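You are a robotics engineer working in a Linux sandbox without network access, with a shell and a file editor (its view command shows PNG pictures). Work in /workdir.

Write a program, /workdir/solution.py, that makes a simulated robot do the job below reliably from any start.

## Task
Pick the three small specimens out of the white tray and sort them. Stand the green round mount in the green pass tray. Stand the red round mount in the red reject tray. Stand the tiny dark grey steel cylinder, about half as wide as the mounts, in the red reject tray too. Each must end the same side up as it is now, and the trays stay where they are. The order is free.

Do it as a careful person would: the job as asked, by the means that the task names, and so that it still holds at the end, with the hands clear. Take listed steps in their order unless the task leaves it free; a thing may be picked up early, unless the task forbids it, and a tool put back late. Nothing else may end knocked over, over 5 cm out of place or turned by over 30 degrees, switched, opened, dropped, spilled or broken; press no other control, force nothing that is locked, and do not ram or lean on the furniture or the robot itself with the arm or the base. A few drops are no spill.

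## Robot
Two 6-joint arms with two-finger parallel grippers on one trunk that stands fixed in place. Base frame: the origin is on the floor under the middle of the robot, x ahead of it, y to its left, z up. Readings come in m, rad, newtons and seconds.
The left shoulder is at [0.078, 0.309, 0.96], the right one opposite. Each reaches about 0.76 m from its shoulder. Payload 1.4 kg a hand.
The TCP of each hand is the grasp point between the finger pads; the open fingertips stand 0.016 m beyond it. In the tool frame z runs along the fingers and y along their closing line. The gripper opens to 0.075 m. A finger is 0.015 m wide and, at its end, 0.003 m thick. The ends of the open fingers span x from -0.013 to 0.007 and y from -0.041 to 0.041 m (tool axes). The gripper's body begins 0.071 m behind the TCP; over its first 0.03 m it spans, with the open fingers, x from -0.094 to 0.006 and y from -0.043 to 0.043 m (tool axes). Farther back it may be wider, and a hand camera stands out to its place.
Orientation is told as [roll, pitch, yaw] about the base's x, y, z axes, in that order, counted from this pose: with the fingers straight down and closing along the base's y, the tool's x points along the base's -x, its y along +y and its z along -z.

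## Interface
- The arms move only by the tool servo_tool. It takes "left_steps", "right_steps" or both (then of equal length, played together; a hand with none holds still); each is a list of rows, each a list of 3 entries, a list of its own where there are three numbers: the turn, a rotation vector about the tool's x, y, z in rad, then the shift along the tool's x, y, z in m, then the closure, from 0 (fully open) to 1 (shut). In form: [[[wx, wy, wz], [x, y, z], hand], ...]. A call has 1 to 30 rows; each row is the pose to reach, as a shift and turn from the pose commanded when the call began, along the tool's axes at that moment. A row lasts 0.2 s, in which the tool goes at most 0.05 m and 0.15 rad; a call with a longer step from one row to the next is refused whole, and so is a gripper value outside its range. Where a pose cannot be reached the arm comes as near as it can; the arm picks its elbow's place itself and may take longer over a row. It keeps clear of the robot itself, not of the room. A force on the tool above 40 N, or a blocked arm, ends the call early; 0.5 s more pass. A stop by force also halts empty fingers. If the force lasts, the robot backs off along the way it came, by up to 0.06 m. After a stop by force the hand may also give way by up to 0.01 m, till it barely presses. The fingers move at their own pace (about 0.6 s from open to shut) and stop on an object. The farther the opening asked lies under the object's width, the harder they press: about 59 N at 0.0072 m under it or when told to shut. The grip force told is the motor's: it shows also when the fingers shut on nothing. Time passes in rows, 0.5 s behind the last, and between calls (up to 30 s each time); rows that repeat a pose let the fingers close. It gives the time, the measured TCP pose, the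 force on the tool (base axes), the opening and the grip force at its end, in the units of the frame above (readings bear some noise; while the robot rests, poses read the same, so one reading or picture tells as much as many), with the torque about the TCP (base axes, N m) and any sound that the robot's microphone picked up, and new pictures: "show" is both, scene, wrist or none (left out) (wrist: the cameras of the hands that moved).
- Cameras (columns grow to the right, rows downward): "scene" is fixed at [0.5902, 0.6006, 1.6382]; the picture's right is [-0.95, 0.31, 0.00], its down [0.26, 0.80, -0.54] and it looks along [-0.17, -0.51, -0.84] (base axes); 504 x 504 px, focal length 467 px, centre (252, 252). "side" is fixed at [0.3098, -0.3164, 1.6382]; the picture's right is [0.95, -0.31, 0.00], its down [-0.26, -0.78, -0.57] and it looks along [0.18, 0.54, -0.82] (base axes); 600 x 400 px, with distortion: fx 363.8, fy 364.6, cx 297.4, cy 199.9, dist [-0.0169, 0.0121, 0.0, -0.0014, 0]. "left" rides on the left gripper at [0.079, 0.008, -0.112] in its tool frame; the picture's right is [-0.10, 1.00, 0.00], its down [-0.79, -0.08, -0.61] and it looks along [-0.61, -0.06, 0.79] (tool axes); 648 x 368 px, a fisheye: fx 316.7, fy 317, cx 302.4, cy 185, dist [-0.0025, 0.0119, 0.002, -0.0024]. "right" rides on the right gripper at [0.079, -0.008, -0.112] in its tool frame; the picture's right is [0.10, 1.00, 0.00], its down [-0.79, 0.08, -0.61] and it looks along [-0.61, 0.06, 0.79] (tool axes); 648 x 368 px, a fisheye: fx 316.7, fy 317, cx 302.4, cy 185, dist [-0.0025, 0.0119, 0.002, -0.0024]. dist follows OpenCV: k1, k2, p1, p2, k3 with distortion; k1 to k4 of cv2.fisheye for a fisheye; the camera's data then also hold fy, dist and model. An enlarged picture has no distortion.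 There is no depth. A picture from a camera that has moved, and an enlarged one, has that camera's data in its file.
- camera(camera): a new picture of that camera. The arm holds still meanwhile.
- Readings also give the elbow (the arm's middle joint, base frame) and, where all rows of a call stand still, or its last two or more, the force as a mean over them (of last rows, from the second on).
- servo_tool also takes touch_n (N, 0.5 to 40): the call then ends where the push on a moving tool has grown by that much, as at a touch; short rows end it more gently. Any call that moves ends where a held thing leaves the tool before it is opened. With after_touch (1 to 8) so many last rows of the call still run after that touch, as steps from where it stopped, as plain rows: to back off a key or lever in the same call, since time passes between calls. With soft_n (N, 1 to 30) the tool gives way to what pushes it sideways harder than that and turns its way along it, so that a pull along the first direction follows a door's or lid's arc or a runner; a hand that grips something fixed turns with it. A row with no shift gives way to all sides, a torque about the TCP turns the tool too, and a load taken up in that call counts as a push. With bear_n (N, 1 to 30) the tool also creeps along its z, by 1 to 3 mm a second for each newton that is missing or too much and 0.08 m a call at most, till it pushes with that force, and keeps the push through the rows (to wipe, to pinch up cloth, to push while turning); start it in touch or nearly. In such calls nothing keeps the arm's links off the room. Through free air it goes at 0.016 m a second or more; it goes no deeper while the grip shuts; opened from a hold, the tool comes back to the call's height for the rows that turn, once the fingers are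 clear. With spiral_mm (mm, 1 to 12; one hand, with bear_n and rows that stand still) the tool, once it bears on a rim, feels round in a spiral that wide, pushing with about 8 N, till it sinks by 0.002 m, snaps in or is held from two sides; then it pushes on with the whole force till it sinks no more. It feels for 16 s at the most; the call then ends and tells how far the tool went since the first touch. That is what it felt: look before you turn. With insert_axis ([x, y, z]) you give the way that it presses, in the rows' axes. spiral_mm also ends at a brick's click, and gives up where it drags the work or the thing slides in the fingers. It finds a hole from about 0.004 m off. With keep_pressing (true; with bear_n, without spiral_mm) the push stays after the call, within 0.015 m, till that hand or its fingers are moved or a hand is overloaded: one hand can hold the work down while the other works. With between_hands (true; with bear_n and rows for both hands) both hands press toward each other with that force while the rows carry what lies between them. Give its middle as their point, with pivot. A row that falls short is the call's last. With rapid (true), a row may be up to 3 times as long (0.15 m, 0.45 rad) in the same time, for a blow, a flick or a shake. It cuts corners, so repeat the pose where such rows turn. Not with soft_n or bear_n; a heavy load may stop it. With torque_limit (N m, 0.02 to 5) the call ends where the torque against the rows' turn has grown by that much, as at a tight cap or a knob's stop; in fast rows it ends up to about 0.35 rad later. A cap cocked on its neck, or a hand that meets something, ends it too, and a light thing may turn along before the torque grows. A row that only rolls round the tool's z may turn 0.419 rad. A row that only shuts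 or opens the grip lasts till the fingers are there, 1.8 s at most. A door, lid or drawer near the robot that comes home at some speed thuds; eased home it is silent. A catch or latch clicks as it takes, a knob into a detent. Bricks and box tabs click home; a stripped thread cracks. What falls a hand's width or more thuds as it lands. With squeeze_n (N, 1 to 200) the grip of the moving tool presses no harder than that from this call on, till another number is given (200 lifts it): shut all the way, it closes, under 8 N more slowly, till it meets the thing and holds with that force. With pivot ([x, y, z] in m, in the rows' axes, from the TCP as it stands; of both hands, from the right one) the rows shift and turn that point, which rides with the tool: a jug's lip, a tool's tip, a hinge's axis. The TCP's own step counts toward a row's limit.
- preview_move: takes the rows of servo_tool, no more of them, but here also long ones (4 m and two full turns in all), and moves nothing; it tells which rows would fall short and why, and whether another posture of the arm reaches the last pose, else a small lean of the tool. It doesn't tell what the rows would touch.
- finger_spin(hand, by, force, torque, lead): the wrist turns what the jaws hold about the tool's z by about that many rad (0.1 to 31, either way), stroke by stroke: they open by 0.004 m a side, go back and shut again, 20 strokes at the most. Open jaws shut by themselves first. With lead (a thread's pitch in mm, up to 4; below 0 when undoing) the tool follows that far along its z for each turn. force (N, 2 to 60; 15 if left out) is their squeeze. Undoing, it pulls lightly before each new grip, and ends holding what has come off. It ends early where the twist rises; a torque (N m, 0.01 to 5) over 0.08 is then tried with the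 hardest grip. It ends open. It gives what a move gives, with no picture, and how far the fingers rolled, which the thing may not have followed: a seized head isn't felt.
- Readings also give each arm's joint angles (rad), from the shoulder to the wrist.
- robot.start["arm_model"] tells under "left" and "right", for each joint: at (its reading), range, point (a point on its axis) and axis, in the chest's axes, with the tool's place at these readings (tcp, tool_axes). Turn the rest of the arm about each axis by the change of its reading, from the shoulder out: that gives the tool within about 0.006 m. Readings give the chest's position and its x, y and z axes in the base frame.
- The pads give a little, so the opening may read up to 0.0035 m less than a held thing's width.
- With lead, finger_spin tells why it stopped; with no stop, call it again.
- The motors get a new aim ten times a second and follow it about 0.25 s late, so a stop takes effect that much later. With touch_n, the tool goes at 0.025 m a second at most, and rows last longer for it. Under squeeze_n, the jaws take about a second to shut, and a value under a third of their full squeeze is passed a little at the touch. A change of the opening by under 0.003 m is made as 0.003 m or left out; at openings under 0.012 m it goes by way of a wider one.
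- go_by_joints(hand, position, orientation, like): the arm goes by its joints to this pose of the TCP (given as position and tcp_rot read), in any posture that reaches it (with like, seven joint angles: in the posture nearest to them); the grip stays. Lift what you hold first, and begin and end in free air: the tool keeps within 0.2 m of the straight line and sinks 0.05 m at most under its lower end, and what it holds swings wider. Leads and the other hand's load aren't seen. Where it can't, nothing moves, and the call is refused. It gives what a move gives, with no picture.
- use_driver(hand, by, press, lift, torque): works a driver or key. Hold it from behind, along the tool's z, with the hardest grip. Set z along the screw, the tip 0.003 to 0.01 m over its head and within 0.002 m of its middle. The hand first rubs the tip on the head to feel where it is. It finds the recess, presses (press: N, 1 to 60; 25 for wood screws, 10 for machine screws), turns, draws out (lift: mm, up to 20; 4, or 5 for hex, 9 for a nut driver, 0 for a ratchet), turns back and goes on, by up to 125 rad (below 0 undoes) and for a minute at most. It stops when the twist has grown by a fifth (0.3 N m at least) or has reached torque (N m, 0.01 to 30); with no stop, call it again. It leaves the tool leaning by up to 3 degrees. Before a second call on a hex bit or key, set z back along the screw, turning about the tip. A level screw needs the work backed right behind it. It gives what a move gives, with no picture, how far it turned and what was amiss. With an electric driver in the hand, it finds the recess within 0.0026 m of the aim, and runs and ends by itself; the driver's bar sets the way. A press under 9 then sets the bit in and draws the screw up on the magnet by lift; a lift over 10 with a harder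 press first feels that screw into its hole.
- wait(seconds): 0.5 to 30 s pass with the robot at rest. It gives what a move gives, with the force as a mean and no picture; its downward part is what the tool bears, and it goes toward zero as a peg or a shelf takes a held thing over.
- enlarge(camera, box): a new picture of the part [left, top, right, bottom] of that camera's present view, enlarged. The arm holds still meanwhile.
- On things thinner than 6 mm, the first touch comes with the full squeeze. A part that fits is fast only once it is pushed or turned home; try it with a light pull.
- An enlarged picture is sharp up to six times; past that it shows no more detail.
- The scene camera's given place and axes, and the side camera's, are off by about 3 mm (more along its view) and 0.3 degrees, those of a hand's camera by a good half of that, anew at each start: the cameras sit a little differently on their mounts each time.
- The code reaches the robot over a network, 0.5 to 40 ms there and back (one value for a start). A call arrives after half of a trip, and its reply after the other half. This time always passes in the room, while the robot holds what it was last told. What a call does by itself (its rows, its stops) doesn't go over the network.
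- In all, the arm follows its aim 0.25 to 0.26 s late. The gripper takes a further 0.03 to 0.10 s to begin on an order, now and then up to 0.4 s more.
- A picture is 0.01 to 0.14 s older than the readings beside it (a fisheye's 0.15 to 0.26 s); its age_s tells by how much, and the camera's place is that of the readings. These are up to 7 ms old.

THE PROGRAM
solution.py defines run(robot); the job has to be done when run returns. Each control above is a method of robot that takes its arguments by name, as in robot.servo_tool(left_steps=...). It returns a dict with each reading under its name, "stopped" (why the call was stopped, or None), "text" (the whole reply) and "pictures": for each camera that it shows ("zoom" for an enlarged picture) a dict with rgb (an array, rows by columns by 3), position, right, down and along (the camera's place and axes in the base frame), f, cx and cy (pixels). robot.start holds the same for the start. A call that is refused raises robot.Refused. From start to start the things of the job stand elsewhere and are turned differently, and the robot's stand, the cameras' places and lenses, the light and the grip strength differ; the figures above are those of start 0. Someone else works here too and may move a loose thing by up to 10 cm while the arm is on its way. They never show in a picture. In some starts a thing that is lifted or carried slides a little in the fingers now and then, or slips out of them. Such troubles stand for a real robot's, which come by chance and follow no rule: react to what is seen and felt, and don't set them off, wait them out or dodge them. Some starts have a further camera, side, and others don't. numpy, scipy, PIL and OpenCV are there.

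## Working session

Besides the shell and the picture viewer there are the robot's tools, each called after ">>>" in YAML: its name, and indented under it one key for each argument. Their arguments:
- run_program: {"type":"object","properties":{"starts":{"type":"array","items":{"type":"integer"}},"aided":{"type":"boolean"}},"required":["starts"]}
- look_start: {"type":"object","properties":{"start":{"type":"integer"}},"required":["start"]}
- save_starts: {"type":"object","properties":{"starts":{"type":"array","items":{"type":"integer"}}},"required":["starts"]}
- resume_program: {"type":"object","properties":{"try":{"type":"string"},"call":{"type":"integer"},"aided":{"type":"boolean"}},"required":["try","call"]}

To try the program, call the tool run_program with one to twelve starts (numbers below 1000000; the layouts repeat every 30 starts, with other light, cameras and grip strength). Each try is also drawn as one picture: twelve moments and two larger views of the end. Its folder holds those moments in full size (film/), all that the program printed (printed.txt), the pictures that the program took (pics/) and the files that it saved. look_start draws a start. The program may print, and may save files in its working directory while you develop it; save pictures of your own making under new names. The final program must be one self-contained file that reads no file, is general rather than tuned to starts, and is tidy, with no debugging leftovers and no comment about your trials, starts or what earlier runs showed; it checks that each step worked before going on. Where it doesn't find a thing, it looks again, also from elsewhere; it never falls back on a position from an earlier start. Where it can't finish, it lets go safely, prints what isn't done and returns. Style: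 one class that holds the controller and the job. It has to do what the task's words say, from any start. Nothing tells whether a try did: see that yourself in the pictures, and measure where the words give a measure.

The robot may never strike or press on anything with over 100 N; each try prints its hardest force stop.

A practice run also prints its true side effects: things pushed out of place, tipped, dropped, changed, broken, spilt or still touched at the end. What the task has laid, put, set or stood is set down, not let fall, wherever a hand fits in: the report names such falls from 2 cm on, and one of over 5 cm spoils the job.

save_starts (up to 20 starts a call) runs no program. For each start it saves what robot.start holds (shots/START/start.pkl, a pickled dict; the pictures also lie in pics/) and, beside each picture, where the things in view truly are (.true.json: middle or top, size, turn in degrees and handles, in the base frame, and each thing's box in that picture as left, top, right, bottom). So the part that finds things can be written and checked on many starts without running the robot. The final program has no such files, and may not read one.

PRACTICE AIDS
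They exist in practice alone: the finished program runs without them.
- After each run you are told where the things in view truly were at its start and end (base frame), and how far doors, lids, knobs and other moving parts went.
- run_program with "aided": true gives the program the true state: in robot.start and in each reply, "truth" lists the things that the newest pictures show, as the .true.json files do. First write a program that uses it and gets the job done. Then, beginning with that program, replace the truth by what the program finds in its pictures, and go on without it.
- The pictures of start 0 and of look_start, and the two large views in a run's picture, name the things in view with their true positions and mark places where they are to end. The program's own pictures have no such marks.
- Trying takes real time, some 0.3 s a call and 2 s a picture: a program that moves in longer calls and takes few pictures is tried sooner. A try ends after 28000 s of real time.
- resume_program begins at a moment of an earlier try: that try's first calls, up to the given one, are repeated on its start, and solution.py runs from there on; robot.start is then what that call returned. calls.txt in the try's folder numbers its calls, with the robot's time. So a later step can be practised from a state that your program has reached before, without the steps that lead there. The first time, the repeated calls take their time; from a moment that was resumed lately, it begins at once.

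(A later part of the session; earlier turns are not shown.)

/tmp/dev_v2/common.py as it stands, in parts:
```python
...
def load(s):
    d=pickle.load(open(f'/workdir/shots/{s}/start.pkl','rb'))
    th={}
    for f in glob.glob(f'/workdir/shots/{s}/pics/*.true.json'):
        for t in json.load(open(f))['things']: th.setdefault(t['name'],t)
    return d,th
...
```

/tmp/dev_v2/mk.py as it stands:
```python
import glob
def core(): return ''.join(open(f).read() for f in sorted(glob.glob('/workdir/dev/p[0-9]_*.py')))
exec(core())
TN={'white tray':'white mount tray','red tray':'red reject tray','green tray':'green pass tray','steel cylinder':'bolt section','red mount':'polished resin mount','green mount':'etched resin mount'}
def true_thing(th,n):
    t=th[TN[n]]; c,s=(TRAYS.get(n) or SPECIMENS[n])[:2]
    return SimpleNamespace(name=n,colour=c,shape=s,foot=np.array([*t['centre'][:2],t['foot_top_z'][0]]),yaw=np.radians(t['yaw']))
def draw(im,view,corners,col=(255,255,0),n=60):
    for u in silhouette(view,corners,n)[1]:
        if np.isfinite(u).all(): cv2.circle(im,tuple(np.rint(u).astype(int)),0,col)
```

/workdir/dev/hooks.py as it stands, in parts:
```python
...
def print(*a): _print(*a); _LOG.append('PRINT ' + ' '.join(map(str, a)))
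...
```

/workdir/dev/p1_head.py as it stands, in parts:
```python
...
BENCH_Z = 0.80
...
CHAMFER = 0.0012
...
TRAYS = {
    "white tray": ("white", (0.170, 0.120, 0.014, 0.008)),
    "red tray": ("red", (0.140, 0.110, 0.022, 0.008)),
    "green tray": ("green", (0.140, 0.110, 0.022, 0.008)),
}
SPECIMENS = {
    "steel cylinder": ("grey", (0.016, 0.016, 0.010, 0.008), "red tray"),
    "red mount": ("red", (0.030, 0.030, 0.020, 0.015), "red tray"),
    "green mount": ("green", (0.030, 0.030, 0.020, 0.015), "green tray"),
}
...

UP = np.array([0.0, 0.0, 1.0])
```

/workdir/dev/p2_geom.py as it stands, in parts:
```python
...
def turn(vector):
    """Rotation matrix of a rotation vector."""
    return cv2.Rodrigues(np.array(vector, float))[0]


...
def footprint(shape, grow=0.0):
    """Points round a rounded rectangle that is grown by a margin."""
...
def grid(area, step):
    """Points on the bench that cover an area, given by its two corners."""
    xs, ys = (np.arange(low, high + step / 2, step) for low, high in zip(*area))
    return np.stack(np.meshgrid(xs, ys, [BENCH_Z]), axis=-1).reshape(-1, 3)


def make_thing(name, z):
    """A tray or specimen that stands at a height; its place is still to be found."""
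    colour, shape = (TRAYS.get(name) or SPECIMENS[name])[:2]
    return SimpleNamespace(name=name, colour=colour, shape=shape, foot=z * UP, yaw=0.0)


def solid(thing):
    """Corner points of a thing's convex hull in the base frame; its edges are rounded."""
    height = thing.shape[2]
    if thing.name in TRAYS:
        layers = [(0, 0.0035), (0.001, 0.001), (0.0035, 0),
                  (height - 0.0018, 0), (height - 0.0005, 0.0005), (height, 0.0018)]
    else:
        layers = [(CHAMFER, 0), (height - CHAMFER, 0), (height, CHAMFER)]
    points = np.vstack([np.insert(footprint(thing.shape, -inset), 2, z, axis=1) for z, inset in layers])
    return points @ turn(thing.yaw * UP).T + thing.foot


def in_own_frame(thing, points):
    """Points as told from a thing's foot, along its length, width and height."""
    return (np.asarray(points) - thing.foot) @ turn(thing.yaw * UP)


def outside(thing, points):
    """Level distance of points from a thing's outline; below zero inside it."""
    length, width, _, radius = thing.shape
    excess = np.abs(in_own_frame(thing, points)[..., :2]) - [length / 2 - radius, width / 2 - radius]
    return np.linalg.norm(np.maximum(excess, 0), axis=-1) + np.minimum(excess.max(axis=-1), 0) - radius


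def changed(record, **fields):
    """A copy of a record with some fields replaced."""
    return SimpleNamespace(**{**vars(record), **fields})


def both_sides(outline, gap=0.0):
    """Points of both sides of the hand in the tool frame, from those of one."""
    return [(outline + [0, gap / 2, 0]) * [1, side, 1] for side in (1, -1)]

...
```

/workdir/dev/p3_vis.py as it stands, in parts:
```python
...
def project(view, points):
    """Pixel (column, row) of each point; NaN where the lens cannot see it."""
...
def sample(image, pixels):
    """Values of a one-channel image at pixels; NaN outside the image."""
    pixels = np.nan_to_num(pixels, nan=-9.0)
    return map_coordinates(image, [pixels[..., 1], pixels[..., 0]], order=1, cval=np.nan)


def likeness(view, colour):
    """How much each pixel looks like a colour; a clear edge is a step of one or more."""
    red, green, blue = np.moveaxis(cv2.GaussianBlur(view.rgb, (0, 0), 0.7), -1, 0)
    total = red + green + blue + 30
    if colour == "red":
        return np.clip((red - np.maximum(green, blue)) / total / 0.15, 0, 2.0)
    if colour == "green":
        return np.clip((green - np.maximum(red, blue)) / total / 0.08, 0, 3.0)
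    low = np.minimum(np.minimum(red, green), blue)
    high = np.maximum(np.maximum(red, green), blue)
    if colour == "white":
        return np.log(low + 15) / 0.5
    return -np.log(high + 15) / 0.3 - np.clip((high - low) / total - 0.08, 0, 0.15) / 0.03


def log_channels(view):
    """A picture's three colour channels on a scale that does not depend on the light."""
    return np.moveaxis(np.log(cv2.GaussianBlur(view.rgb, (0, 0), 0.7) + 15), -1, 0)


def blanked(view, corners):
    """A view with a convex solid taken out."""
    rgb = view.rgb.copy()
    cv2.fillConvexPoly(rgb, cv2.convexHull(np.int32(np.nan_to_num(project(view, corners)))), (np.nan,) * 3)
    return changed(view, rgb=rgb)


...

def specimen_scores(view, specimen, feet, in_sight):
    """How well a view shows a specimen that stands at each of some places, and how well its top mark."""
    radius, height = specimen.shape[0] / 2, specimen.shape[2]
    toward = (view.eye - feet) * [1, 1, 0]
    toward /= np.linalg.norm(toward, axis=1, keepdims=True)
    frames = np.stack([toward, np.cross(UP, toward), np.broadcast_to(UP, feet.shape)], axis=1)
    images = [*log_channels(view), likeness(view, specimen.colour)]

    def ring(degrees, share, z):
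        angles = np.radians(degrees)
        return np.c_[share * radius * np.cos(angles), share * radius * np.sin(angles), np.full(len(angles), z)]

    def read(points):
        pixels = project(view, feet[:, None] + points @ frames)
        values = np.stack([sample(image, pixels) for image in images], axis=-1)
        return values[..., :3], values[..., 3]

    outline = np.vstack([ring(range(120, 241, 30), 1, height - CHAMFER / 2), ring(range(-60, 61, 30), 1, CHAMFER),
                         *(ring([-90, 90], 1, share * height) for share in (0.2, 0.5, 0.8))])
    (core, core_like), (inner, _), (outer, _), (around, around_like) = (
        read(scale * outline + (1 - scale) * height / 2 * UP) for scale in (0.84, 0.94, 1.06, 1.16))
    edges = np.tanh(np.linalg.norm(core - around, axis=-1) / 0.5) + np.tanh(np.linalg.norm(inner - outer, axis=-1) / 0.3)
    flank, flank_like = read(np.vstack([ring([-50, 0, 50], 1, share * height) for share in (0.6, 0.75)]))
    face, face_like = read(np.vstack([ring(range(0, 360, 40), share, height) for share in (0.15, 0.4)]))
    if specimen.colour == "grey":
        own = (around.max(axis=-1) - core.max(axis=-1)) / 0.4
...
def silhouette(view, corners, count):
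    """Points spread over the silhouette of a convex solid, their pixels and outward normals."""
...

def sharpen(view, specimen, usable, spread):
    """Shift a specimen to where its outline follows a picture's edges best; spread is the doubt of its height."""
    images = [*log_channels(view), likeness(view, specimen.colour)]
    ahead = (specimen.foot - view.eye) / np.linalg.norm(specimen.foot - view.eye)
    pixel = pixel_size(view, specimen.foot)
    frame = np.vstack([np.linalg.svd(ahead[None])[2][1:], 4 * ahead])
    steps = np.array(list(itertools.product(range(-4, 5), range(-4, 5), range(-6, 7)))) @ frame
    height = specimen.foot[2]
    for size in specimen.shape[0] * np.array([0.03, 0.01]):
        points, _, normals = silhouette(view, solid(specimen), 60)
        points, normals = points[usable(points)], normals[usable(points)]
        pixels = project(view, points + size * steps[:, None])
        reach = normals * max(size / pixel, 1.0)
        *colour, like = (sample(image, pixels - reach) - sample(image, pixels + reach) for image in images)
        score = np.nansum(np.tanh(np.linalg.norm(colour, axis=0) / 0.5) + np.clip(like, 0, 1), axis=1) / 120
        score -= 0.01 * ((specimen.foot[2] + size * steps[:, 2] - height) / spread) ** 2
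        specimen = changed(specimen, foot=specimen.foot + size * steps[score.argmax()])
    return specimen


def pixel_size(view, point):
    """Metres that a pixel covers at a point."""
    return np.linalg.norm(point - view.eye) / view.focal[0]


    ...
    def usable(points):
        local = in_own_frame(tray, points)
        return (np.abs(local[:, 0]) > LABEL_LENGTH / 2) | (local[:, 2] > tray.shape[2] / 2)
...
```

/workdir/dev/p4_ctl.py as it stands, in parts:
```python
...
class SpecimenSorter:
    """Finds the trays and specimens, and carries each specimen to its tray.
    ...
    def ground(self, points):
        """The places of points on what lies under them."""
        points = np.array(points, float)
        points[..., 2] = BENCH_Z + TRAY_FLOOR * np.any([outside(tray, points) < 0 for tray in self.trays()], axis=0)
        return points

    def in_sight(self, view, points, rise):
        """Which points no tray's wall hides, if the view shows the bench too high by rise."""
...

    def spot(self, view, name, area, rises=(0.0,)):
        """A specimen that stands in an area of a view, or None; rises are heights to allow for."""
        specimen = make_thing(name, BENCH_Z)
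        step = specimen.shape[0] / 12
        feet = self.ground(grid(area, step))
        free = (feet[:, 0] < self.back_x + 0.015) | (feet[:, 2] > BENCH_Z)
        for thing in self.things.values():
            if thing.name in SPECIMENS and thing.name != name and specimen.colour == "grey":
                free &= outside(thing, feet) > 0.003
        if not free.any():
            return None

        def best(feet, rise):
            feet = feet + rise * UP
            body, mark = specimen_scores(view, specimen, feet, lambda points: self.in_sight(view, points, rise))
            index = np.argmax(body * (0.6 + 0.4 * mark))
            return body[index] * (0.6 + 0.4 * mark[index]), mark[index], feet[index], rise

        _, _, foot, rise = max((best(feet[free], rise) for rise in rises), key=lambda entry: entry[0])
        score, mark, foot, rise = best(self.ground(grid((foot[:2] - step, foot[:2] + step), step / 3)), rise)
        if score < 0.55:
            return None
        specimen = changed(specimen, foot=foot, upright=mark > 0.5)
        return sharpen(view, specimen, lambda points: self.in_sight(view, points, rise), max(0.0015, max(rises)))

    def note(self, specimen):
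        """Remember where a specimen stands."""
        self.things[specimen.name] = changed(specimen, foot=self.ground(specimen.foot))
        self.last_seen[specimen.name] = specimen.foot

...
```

View /workdir/dev/a.png

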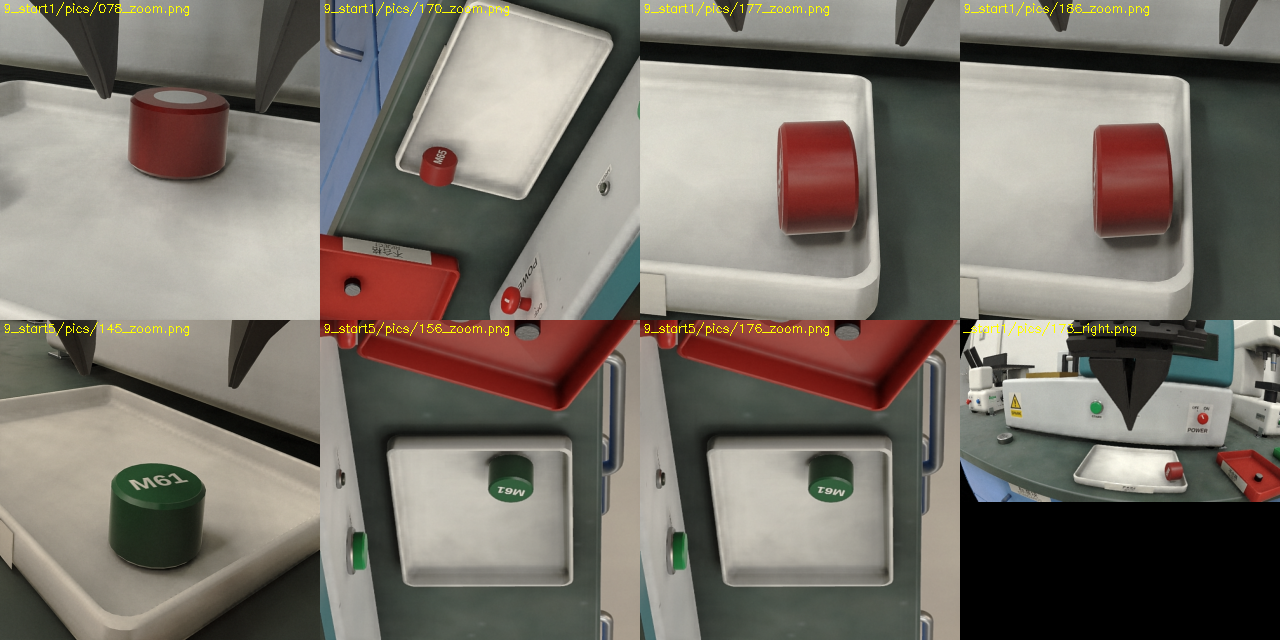

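```bash
cd /workdir/dev; cat > t18.py <<'E'
# colours on the specimens in all recorded close looks
import pickle,sys,glob
exec(open('p1_head.py').read()+open('p2_geom.py').read()+open('p3_vis.py').read()+open('p4_ctl.py').read())
np.set_printoptions(suppress=True)
for f in sorted(glob.glob('../runs/009*/spots.pkl')):
    seen=set()
    for e in pickle.load(open(f,'rb')):
        if e['fn']=='spot' and len(e['args'])==4:
            v,n=e['args'][:2]; o=e['out'] or e['things'][n]
            key=(n,e['out'] is None,[t for t in TRAYS if outside(e['things'][t],o.foot)<0].__repr__())
            if key in seen or n[0]=='s': continue
            seen.add(key)
            tw=(v.eye-o.foot)*[1,1,0]; tw/=np.linalg.norm(tw); sd=np.cross(UP,tw)
            col=lambda p:np.array([sample(cv2.GaussianBlur(v.rgb[...,c],(0,0),2),project(v,p[None]))[0] for c in range(3)]).astype(int).tolist()
            fl=lambda a:o.foot+0.015*(np.cos(a)*tw+np.sin(a)*sd)+0.012*UP
            print(f.split('/')[2][4:],e['i'],n[0],key[1],key[2][2],'flank',col(fl(0)),col(fl(1)),col(fl(-1)),'top',col(o.foot+.02*UP+.0115*tw),'floor',col(o.foot+.03*sd))
E
python3 t18.py | sed 's/, /,/g'
```

```text
start1 61 r False w flank [115,50,45] [106,66,59] [123,71,63] top [120,52,46] floor [187,186,176]
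start1 93 g False w flank [34,49,34] [55,63,51] [48,70,50] top [37,76,47] floor [165,164,156]
start1 122 g False g flank [17,45,24] [5,27,11] [19,49,27] top [18,46,26] floor [43,107,56]
start1 149 r True w flank [121,39,33] [111,37,32] [201,198,188] top [144,70,65] floor [61,68,61]
start5 48 r True w flank [210,204,191] [196,192,179] [188,183,170] top [194,189,175] floor [191,187,175]
start5 55 r False w flank [86,29,25] [95,56,49] [101,60,52] top [117,39,33] floor [163,158,148]
start5 82 r False r flank [106,19,15] [82,11,8] [115,18,14] top [140,68,61] floor [141,39,32]
start5 87 g False w flank [34,54,35] [69,85,64] [55,65,50] top [58,93,64] floor [163,159,150]
start5 127 g True w flank [25,31,22] [64,61,51] [33,45,30] top [39,47,34] floor [84,74,62]
start6 58 r False w flank [99,37,32] [107,60,54] [98,54,48] top [110,40,37] floor [169,161,152]
start6 85 r False r flank [68,14,11] [66,8,6] [82,11,8] top [109,42,38] floor [104,24,20]
start6 95 g False w flank [42,62,45] [64,74,60] [49,74,52] top [45,81,53] floor [205,204,196]
start6 126 g False g flank [39,84,52] [16,45,24] [25,66,37] top [47,83,55] floor [62,139,77]
start7 46 r False w flank [127,54,47] [130,86,76] [121,72,63] top [129,60,54] floor [198,198,188]
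start7 72 r False r flank [128,29,24] [95,16,12] [128,26,20] top [141,62,55] floor [142,45,37]
start7 77 g True w flank [182,185,174] [185,188,177] [189,191,180] top [197,199,187] floor [159,162,154]
start7 85 g False w flank [50,85,56] [84,103,81] [80,103,79] top [44,95,57] floor [204,207,197]
start7 111 g False g flank [20,49,27] [23,64,33] [9,35,17] top [41,83,50] floor [57,127,72]
start8 50 r False w flank [109,43,36] [110,67,58] [117,70,59] top [114,39,34] floor [179,174,162]
start8 79 r False r flank [98,15,11] [76,8,5] [84,12,8] top [123,46,38] floor [142,42,33]
start8 86 g False w flank [33,46,30] [53,59,46] [47,62,44] top [33,68,39] floor [155,152,142]
start8 115 g False g flank [16,45,23] [7,31,13] [13,40,19] top [29,58,33] floor [42,107,52]
start9 49 r False w flank [128,55,48] [128,80,69] [122,71,61] top [126,55,48] floor [200,193,176]
start9 76 r False r flank [101,24,20] [101,15,11] [88,13,9] top [109,50,44] floor [131,41,33]
start9 81 g False w flank [38,59,39] [57,80,56] [57,67,50] top [46,93,54] floor [154,151,138]
start9 107 g False g flank [13,34,18] [14,45,21] [9,33,15] top [28,56,32] floor [40,99,50]
```

```bash
cd /workdir/dev; python3 - <<'E'
def rep(a,b,new):
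    global s
    i=s.index(a); j=s.index(b,i); s=s[:i]+new+s[j:]
s=open('p2_geom.py').read()
rep("def make_thing(","def in_own_frame(",'''def make_thing(name, z):
    """A tray or specimen that stands at a height; its place is still to be found."""
    colour, shape = (TRAYS.get(name) or SPECIMENS[name])[:2]
    return SimpleNamespace(name=name, colour=colour, shape=shape, foot=z * UP, yaw=0.0, top=UP)


def posed(specimen, top):
    """A specimen at rest, whose top side faces up, down or sideways, whichever is nearest to a direction."""
    shape = SPECIMENS[specimen.name][1]
    if abs(top[2]) > 0.7:
        return changed(specimen, top=np.sign(top[2]) * UP, yaw=0.0, shape=shape)
    yaw = np.arctan2(top[1], top[0])
    return changed(specimen, top=turn(yaw * UP)[:, 0], yaw=yaw, shape=(shape[2], shape[0], shape[0], CHAMFER))


def lies(specimen):
    """Whether a specimen rests on its round side."""
    return abs(specimen.top[2]) < 0.7


def middle(thing):
    return thing.foot + thing.shape[2] / 2 * UP


def solid(thing):
    """Corner points of a thing's convex hull in the base frame, as far as they show; its edges are rounded."""
    shape = (TRAYS.get(thing.name) or SPECIMENS[thing.name])[1]
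    half = shape[2] / 2
    if thing.name in TRAYS:
        layers = [(-half, 0.0035), (0.001 - half, 0.001), (0.0035 - half, 0),
                  (half - 0.0018, 0), (half - 0.0005, 0.0005), (half, 0.0018)]
    else:
        layers = [(half, CHAMFER), (half - CHAMFER, 0), (CHAMFER - half, 0)] + [(-half, CHAMFER)] * int(lies(thing))
    points = np.vstack([np.insert(footprint(shape, -inset), 2, z, axis=1) for z, inset in layers])
    return points @ (turn(np.cross(UP, thing.top) * np.pi / 2) @ turn(thing.yaw * UP)).T + middle(thing)


''')
open('p2_geom.py','w').write(s)

s=open('p3_vis.py').read()
s=s.replace('''    low = np.minimum(np.minimum(red, green), blue)
''','''    if colour == "dark green":
        return np.clip((2 * green - red - blue) / total / 0.08, 0, 3.0)
    low = np.minimum(np.minimum(red, green), blue)
''')
rep("def log_channels(","def blanked(",'''def layers_of(view, colour):
    """A picture's three channels, on a scale that does not depend on the light, and its likeness to a colour."""
    return [*np.moveaxis(np.log(cv2.GaussianBlur(view.rgb, (0, 0), 0.7) + 15), -1, 0), likeness(view, colour)]


def read_layers(layers, pixels):
    """Colours and likeness at pixels."""
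    values = np.stack([sample(layer, pixels) for layer in layers], axis=-1)
    return values[..., :3], values[..., 3]


''')
s=s.replace("def specimen_scores(view, specimen, feet, in_sight):","def specimen_scores(view, layers, specimen, feet, in_sight):")
rep("    images = [*log_channels(view), likeness(view, specimen.colour)]\n\n    def ring","\n    def ring","")
rep("    def read(points):","    outline = np.vstack",'''    def read(points):
        return read_layers(layers, project(view, feet[:, None] + points @ frames))

''')
rep("def sharpen(","def pixel_size(",'''def sharpen(view, layers, specimen, usable, spread):
    """Shift a specimen to where its outline follows a picture's edges best; returns that share and the specimen.

    spread is the doubt of the height at which it stands.
    """
    ahead = (specimen.foot - view.eye) / np.linalg.norm(specimen.foot - view.eye)
    frame = np.vstack([np.linalg.svd(ahead[None])[2][1:], 4 * ahead])
    steps = np.array(list(itertools.product(range(-4, 5), range(-4, 5), range(-6, 7)))) @ frame
    ticks, height = np.arange(-20, 21), specimen.foot[2]
    for size in max(specimen.shape) * np.array([0.04, 0.012]):
        tick = max(0.5 * size / pixel_size(view, specimen.foot), 0.4)
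        points, pixels, normals = silhouette(view, solid(specimen), 48)
        colours, like = read_layers(layers, pixels[:, None] + tick * ticks[:, None] * normals[:, None])
        strength = np.linalg.norm(colours[:, 4:] - colours[:, :-4], axis=-1) + 0.4 * np.clip(like[:, :-4] - like[:, 4:], -1, 1)
        strength = np.nan_to_num(strength) * usable(points)[:, None]
        strength /= np.maximum(strength.max(axis=1, keepdims=True), 0.2)
        offsets = np.sum((project(view, points + size * steps[:, None]) - pixels) * normals, axis=-1) / tick
        shares = sum(np.interp(offset, ticks[2:-2], line, 0, 0) for offset, line in zip(np.nan_to_num(offsets.T), strength))
        shares = shares / max(usable(points).sum(), 32) - 0.015 * ((specimen.foot[2] + size * steps[:, 2] - height) / spread) ** 2
        specimen = changed(specimen, foot=specimen.foot + size * steps[shares.argmax()])
    return shares.max(), specimen


''')
open('p3_vis.py','w').write(s)

s=open('p1_head.py').read()
s=s.replace('"green mount": ("green",','"green mount": ("dark green",')
s=s.replace("UP = np.array([0.0, 0.0, 1.0])","UP = np.array([0.0, 0.0, 1.0])\nTOPS = [UP] + [np.array([np.cos(yaw), np.sin(yaw), 0.0]) for yaw in np.radians(np.arange(0, 180, 15))]")
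open('p1_head.py','w').write(s)

s=open('p4_ctl.py').read()
rep("    def spot(self","    def note(self",'''    def spot(self, view, name, area, tops=(UP,), rises=(0.0,)):
        """A specimen in an area of a view, or None; tops are the poses, rises the heights to allow for."""
        specimen = make_thing(name, BENCH_Z)
        layers = layers_of(view, specimen.colour)
        step = specimen.shape[0] / 12
        feet = self.ground(grid(area, step))
        free = (feet[:, 0] < self.back_x + 0.015) | (feet[:, 2] > BENCH_Z)
        for thing in self.things.values():
            if thing.name in SPECIMENS and thing.name != name and specimen.colour == "grey":
                free &= outside(thing, feet) > 0.003
        if not free.any():
            return None

        def best(feet, rise):
            feet = feet + rise * UP
            body, mark = specimen_scores(view, layers, specimen, feet, lambda points: self.in_sight(view, points, rise))
            index = np.argmax(body * (0.6 + 0.4 * mark))
            return body[index] * (0.6 + 0.4 * mark[index]), feet[index], rise

        _, foot, rise = max((best(feet[free], rise) for rise in rises), key=lambda entry: entry[0])
        score, foot, rise = best(self.ground(grid((foot[:2] - step, foot[:2] + step), step / 3)), rise)
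        if score < 0.4:
            return None
        ray = foot + specimen.shape[2] / 2 * UP - view.eye
        fits = []
        for top in tops:
            guess = posed(specimen, top)
            lower = guess.shape[2] / 2
            along_ray = (foot[2] - rise + lower - view.eye[2]) / ray[2]
            guess.foot = view.eye + np.clip(along_ray, 0.8, 1.2) * ray - lower * UP
            share, guess = sharpen(view, layers, guess, lambda points: self.in_sight(view, points, 0), max(0.0015, *rises))
            fits.append((share - 0.05 * lies(guess), guess))
        share, specimen = max(fits, key=lambda entry: entry[0])
        specimen.dbg = (round(float(score), 2), [round(float(f[0]), 2) for f in fits])
        return specimen

''')
open('p4_ctl.py','w').write(s)
E
cat > t15.py <<'E'
# all recorded close looks / fixed zooms: new estimate minus the prior, upright and best lying share
import pickle,sys,glob,time
from mk import *
np.set_printoptions(suppress=True)
kind=sys.argv[2]
for f in sorted(glob.glob(f'../runs/{sys.argv[1]}/spots.pkl')):
    out=[]
    for e in pickle.load(open(f,'rb')):
        if e['fn']!='spot': continue
        v,n,area=e['args'][:3]; k='fixed' if v.eye[2]>1.3 else 'wide' if v.model=='fisheye' else 'close'
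        if k!=kind: continue
        S=SpecimenSorter.__new__(SpecimenSorter); S.things=e['things']; S.back_x=np.inf
        t=time.time(); o=S.spot(v,n,area,TOPS,np.arange(-0.009, 0.01, 0.003) if k=='close' else (0.0,)); p=e['things'].get(n) or e['out']
        if o is None: out.append(f"{e['i']}{n[0]}:-{'' if e['out'] is None else '!!'}"); continue
        d=np.round((o.foot-p.foot)*1000).astype(int).tolist() if p else '??'
        out.append(f"{e['i']}{n[0]}:{d}{o.dbg[0]*100:.0f}/{o.dbg[1][0]*100:.0f}/{max(o.dbg[1][1:])*100:.0f}{'LIES%.0f'%np.degrees(o.yaw) if lies(o) else ''}".replace(' ',''))
    print(f.split('/')[2],' '.join(out),round(time.time()-t,2))
E
python3 t15.py '00[89]*' close
```

```text
008_start1 16s:[1,-3,1]99/79/54 21s:[1,0,-1]98/79/51 40s:[3,-1,0]98/88/55 47r:[13,3,-4]99/83/52 51r:[-9,-3,6]89/71/54 53r:[-3,-1,-3]93/56/56LIES75 59r:[10,0,4]99/74/50 63r:[2,1,-3]87/76/52 92r:[6,-1,-4]85/61/42 100g:[4,0,1]99/76/47 103g:[2,1,-1]96/79/53 129g:[4,-1,1]81/50/45 148s:[12,25,3]54/44/51LIES90 156s:- 168r:[3,4,5]92/58/45 173r:[-5,-1,1]79/63/46 0.22
008_start2 16s:[0,2,1]97/83/50 21s:[0,0,-1]97/80/49 39s:[3,0,1]99/80/56 45r:[4,2,-2]98/79/50 51r:[0,-1,-1]90/75/51 71r:[-1,0,1]86/71/48 80g:[1,-1,-1]100/89/50 85g:[1,0,0]100/91/58 91g:[1,-2,-2]100/86/50 96g:[1,0,-1]100/92/60 118g:[-3,1,0]86/62/46 0.22
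008_start3 16s:[-1,-2,0]97/81/55 21s:[2,0,-1]95/78/51 41s:[0,1,1]99/84/64 46r:[4,0,-1]99/82/49 56r:[6,2,-1]99/81/49 61r:[0,0,0]85/75/50 82r:[4,-1,-3]85/64/45 88g:[-1,1,-1]100/88/46 93g:[1,0,-1]100/86/54 114g:[2,0,1]100/85/47 123g:[3,-1,-2]99/81/43 125g:[1,1,2]99/83/50 141g:[6,0,-2]78/59/44 0.21
008_start5 16s:[-2,0,-1]98/85/60 21s:[1,0,-1]98/82/54 41s:[3,0,-1]98/87/67 46r:[6,1,-2]99/82/53 56r:[6,3,-3]99/86/53 62r:[0,0,-1]92/78/54 82r:[5,1,-4]84/64/42 87g:[-1,1,-2]100/86/51 92g:[0,0,-1]100/89/57 111g:[0,0,-2]100/88/48 120g:[1,-1,-1]100/81/43 124g:[1,2,0]98/84/50 130g:[1,1,-2]99/82/43 134g:[1,1,0]97/84/51 140g:[1,0,-3]100/84/45 144g:[0,1,0]97/83/52 150g:[1,0,-4]98/84/49 152g:[1,2,1]95/83/57 170g:[7,1,-3]87/60/52 0.22
009_start1 17s:[7,18,1]96/78/47 20s:- 29s:[6,0,1]96/64/54 33s:[6,4,-4]95/56/48 55s:[2,-1,0]98/86/55 61r:[1,-3,3]97/74/44 65r:[-8,-3,-2]93/60/61LIES90 80r:[1,-3,3]93/73/55 84r:[9,4,-5]92/67/63 93g:[1,-1,1]94/72/45 98g:[2,4,-3]92/61/54 122g:[1,-1,-1]82/64/49 128r:[3,-3,3]94/75/43 133r:[-7,-3,-3]92/60/62LIES90 149r:[1,-1,-6]48/48/64LIES105 157r:[1,-1,10]49/38/39LIES90 165r:[1,0,-6]48/48/66LIES105 0.23
009_start5 16s:[2,-1,-1]98/85/61 21s:[-1,0,0]99/86/54 43s:[-2,2,0]98/83/68 48r:- 55r:[-2,1,-3]99/84/49 60r:[-1,0,1]86/83/53 82r:[-3,3,0]84/62/40 87g:[6,-2,0]99/65/54 92g:[-5,1,0]97/63/52 112g:[-3,1,-1]99/84/48 122g:[0,-2,-1]100/89/42 127g:[0,1,0]92/81/59 137g:[1,-2,0]100/88/41 143g:[-1,1,-1]95/88/57 154g:[0,-2,0]100/79/42 159g:[0,1,1]92/83/61 169g:[0,-2,0]100/80/43 175g:[-1,1,0]95/79/58 185g:[0,-2,-1]100/81/41 189g:[0,1,0]95/86/53 199g:[2,0,1]99/75/42 205g:[-1,-1,-2]95/85/57 0.24
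009_start6 16s:- 24s:[2,4,0]97/78/50 30s:[0,0,-1]95/77/53 53s:[-1,4,1]98/82/61 58r:[1,3,-2]99/84/48 63r:[-1,0,-1]89/75/50 85r:[-1,2,0]85/62/46 95g:[-2,0,0]95/81/43 101g:[-1,2,0]95/79/48 126g:[0,1,-1]88/60/49 0.23
009_start7 16s:[1,-2,-2]97/85/52 21s:[-1,1,1]95/84/50 40s:[-2,2,1]98/85/56 46r:[0,1,-3]99/83/45 51r:[0,0,-1]86/75/52 72r:[-2,3,1]81/62/44 77g:- 85g:[-2,0,-1]100/85/49 90g:[0,0,-1]100/85/52 111g:[1,0,1]94/79/46 0.22
009_start8 17s:[1,-3,-2]98/79/53 22s:[0,1,0]93/80/53 44s:[0,-1,0]99/83/53 50r:[-1,-2,-1]99/79/46 55r:[0,1,0]92/74/53 79r:[4,0,-6]87/58/50 86g:[-2,-1,-4]96/77/47 92g:[-1,1,0]99/71/50 115g:[1,0,0]90/64/55 0.21
009_start9 17s:[2,-1,0]97/82/55 22s:[-1,1,-1]94/80/53 44s:[-1,0,0]99/85/64 49r:[0,-2,-1]99/84/49 54r:[-1,-2,1]87/76/54 76r:[2,1,-4]83/62/51 81g:[-6,-6,-4]100/81/47 86g:[1,-2,1]99/86/51 107g:[-1,0,2]89/65/53 0.21
```

```bash
cd /workdir/dev; ls; cat build.sh; cat p1_head.py; cat p2_geom.py
```

```text
a.png
b.png
build.sh
common.py
explore_base.py
hooks.py
kin.py
mk.py
p1_head.py
p2_geom.py
p3_vis.py
p4_ctl.py
rep.py
replay.py
scene0.png
scene1.png
scene2.png
scene3.png
show.py
t1.py
t10.py
t11.py
t12.py
t13.py
t14.py
t15.py
t16.py
t17.py
t18.py
t2.py
t3.py
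t4.py
t5.py
t6.py
t7.py
t8.py
t9.py
vis0.py
#!/bin/bash
cd /workdir/dev
if [ "$1" = final ]; then cat p[0-9]_*.py > ../solution.py; else cat p[0-9]_*.py hooks.py $1 > ../solution.py; fi
python3 -m py_compile ../solution.py; rm -rf ../__pycache__
"""Sort three specimens from the white tray into the pass tray and the reject tray.

The trays stand close in front of tall instruments, so the hands lean forward and keep their
bulk on the robot's side.  The fixed cameras give the overview.  The hand cameras measure how
each hand truly stands to a tray, and steer every grasp and every set-down.
"""
import itertools
from types import SimpleNamespace

import cv2
import numpy as np
from scipy.ndimage import map_coordinates
from scipy.spatial.transform import Rotation

# The workplace, in m.  A shape is length, width, height and corner radius.
BENCH_Z = 0.80
TRAY_FLOOR = 0.004
TRAY_WALL = 0.004
LABEL_LENGTH = 0.09
CHAMFER = 0.0012
WORK_AREA = ((0.28, -0.70), (0.72, 0.70))
TRAYS = {
    "white tray": ("white", (0.170, 0.120, 0.014, 0.008)),
    "red tray": ("red", (0.140, 0.110, 0.022, 0.008)),
    "green tray": ("green", (0.140, 0.110, 0.022, 0.008)),
}
SPECIMENS = {
    "steel cylinder": ("grey", (0.016, 0.016, 0.010, 0.008), "red tray"),
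    "red mount": ("red", (0.030, 0.030, 0.020, 0.015), "red tray"),
    "green mount": ("dark green", (0.030, 0.030, 0.020, 0.015), "green tray"),
}

# The hand, in its tool frame.  The y of a finger counts outward from its pad.
FULL_GAP = 0.075
NIP = np.array([0.006, 0.0, 0.016])  # the fingers' lowest corner when the hand leans
FINGERTIP = np.array([
    (0.0053, 0.0, -0.001), (0.006, 0.0, 0.0147), (0.0047, 0.0, 0.016), (-0.0058, 0.0, 0.016),
    (-0.021, 0.0, -0.001), (0.0053, 0.0058, -0.001), (0.006, 0.0026, 0.0147),
    (0.0047, 0.0026, 0.016), (-0.0058, 0.0026, 0.016), (-0.021, 0.0058, -0.001)])
FINGER = np.vstack([FINGERTIP, [(0.006, 0.0042, 0.007), (0.006, 0.012, -0.012), (0.006, 0.019, -0.025)]])
BULK = np.array([(-0.094, 0.05, -0.065), (0.099, 0.03, -0.097), (0.099, 0.0, -0.097), (0.05, 0.05, -0.07)])
WRIST = np.array([-0.044, 0.0, -0.1665])
WRIST_MOTOR = (0.095, 0.033)  # length from the wrist, and radius
WRIST_LINK = 0.074
EASY_STRETCH = 0.470
MOST_STRETCH = 0.512
FULL_STRETCH = 0.532

# How the work is done.  Heights are those of the nip.
LEANS = np.radians([40, 46])
HAND_YAWS = np.radians(sorted(range(-90, 91, 15), key=abs))
TRAY_YAWS = np.radians(np.arange(0, 180, 7.5))
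FINGER_ROOMS = (0.007, 0.004)
SQUEEZE_N = 30
PARKING = np.array([0.28, 0.45, 0.96])
LOOK_BACK = 0.095
LOOK_Z = BENCH_Z + 0.085
HOVER_Z = BENCH_Z + 0.044
CARRY_Z = BENCH_Z + 0.035  # of a carried specimen's foot
LEAST_SAG = 0.010
RELAY_COST = 0.15
TRIES = 6

UP = np.array([0.0, 0.0, 1.0])
TOPS = [UP] + [np.array([np.cos(yaw), np.sin(yaw), 0.0]) for yaw in np.radians(np.arange(0, 180, 15))]


# ---------------------------------------------------------------------------------- geometry

def turn(vector):
    """Rotation matrix of a rotation vector."""
    return cv2.Rodrigues(np.array(vector, float))[0]


def turn_vector(matrix):
    """Rotation vector of a rotation matrix."""
    return Rotation.from_matrix(matrix).as_rotvec()


def tool_axes(roll, pitch, yaw):
    """The tool's axes, as columns, for an orientation as the robot tells it."""
    return Rotation.from_euler("xyz", [roll, pitch, yaw]).as_matrix() @ np.diag([-1.0, 1.0, -1.0])


def footprint(shape, grow=0.0):
    """Points round a rounded rectangle that is grown by a margin."""
    length, width, _, radius = shape
    points = []
    for quarter, signs in enumerate([(1, 1), (-1, 1), (-1, -1), (1, -1)]):
        angles = (np.linspace(0, 1, 9) + quarter) * np.pi / 2
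        centre = np.multiply(signs, [length / 2 - radius, width / 2 - radius])
        points.append(centre + (radius + grow) * np.c_[np.cos(angles), np.sin(angles)])
    return np.vstack(points)


def along(path, lengths, shares):
    """Points at the given shares of a path whose pieces have the given lengths."""
    run = np.r_[0, np.cumsum(lengths)]
    return np.stack([np.interp(shares * run[-1], run, column) for column in path.T], axis=1)


def grid(area, step):
    """Points on the bench that cover an area, given by its two corners."""
    xs, ys = (np.arange(low, high + step / 2, step) for low, high in zip(*area))
    return np.stack(np.meshgrid(xs, ys, [BENCH_Z]), axis=-1).reshape(-1, 3)


def make_thing(name, z):
    """A tray or specimen that stands at a height; its place is still to be found."""
    colour, shape = (TRAYS.get(name) or SPECIMENS[name])[:2]
    return SimpleNamespace(name=name, colour=colour, shape=shape, foot=z * UP, yaw=0.0, top=UP)


def posed(specimen, top):
    """A specimen at rest, whose top side faces up, down or sideways, whichever is nearest to a direction."""
    shape = SPECIMENS[specimen.name][1]
    if abs(top[2]) > 0.7:
        return changed(specimen, top=np.sign(top[2]) * UP, yaw=0.0, shape=shape)
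    yaw = np.arctan2(top[1], top[0])
    return changed(specimen, top=turn(yaw * UP)[:, 0], yaw=yaw, shape=(shape[2], shape[0], shape[0], CHAMFER))


def lies(specimen):
    """Whether a specimen rests on its round side."""
    return abs(specimen.top[2]) < 0.7


def middle(thing):
    return thing.foot + thing.shape[2] / 2 * UP


def solid(thing):
    """Corner points of a thing's convex hull in the base frame, as far as they show; its edges are rounded."""
    shape = (TRAYS.get(thing.name) or SPECIMENS[thing.name])[1]
    half = shape[2] / 2
    if thing.name in TRAYS:
        layers = [(-half, 0.0035), (0.001 - half, 0.001), (0.0035 - half, 0),
                  (half - 0.0018, 0), (half - 0.0005, 0.0005), (half, 0.0018)]
    else:
        layers = [(half, CHAMFER), (half - CHAMFER, 0), (CHAMFER - half, 0)] + [(-half, CHAMFER)] * int(lies(thing))
    points = np.vstack([np.insert(footprint(shape, -inset), 2, z, axis=1) for z, inset in layers])
    return points @ (turn(np.cross(UP, thing.top) * np.pi / 2) @ turn(thing.yaw * UP)).T + middle(thing)


def in_own_frame(thing, points):
    """Points as told from a thing's foot, along its length, width and height."""
    return (np.asarray(points) - thing.foot) @ turn(thing.yaw * UP)


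def outside(thing, points):
    """Level distance of points from a thing's outline; below zero inside it."""
    length, width, _, radius = thing.shape
    excess = np.abs(in_own_frame(thing, points)[..., :2]) - [length / 2 - radius, width / 2 - radius]
    return np.linalg.norm(np.maximum(excess, 0), axis=-1) + np.minimum(excess.max(axis=-1), 0) - radius


def changed(record, **fields):
    """A copy of a record with some fields replaced."""
    return SimpleNamespace(**{**vars(record), **fields})


def both_sides(outline, gap=0.0):
    """Points of both sides of the hand in the tool frame, from those of one."""
    return [(outline + [0, gap / 2, 0]) * [1, side, 1] for side in (1, -1)]


def arm_frames(chain, angles):
    """TCP, tool axes, and each joint's point and axis, at the given joint angles."""
    rotation, shift = chain.chest_axes, chain.chest
    points, axes = [], []
    for point, axis, change in zip(chain.points, chain.axes, angles - chain.at):
        step = turn(axis * change)
        shift = shift + rotation @ (point - step @ point)
        rotation = rotation @ step
        points.append(rotation @ point + shift)
        axes.append(rotation @ axis)
    return rotation @ chain.tcp + shift, rotation @ chain.tool, np.array(points), np.array(axes)


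def arm_posture(chain, position, axes):
    """Joint angles that bring the tool to a pose, or None."""
    angles = chain.at.copy()
    for _ in range(30):
        tcp, tool, points, joint_axes = arm_frames(chain, angles)
        error = np.r_[position - tcp, 0.2 * turn_vector(axes @ tool.T)]
        if np.linalg.norm(error) < 3e-4:
            return angles
        slopes = np.c_[np.cross(joint_axes, tcp - points), 0.2 * joint_axes].T
        step = np.linalg.solve(slopes.T @ slopes + 1e-4 * np.eye(len(angles)), slopes.T @ error)
        step *= min(1.0, 0.4 / np.abs(step).max())
        angles = np.clip(angles + step, *chain.limits.T)
    return None


def arm_stretch(shoulder, position, axes):
    """Distance from the shoulder to the forearm's end when the tool has a pose."""
    wrist = position + axes @ WRIST - shoulder
    across = np.array([-wrist[1], wrist[0], 0]) / np.hypot(*wrist[:2])
    back = across * (across @ axes[:, 2]) - axes[:, 2]
    return np.linalg.norm(wrist + WRIST_LINK * back / np.linalg.norm(back))
```

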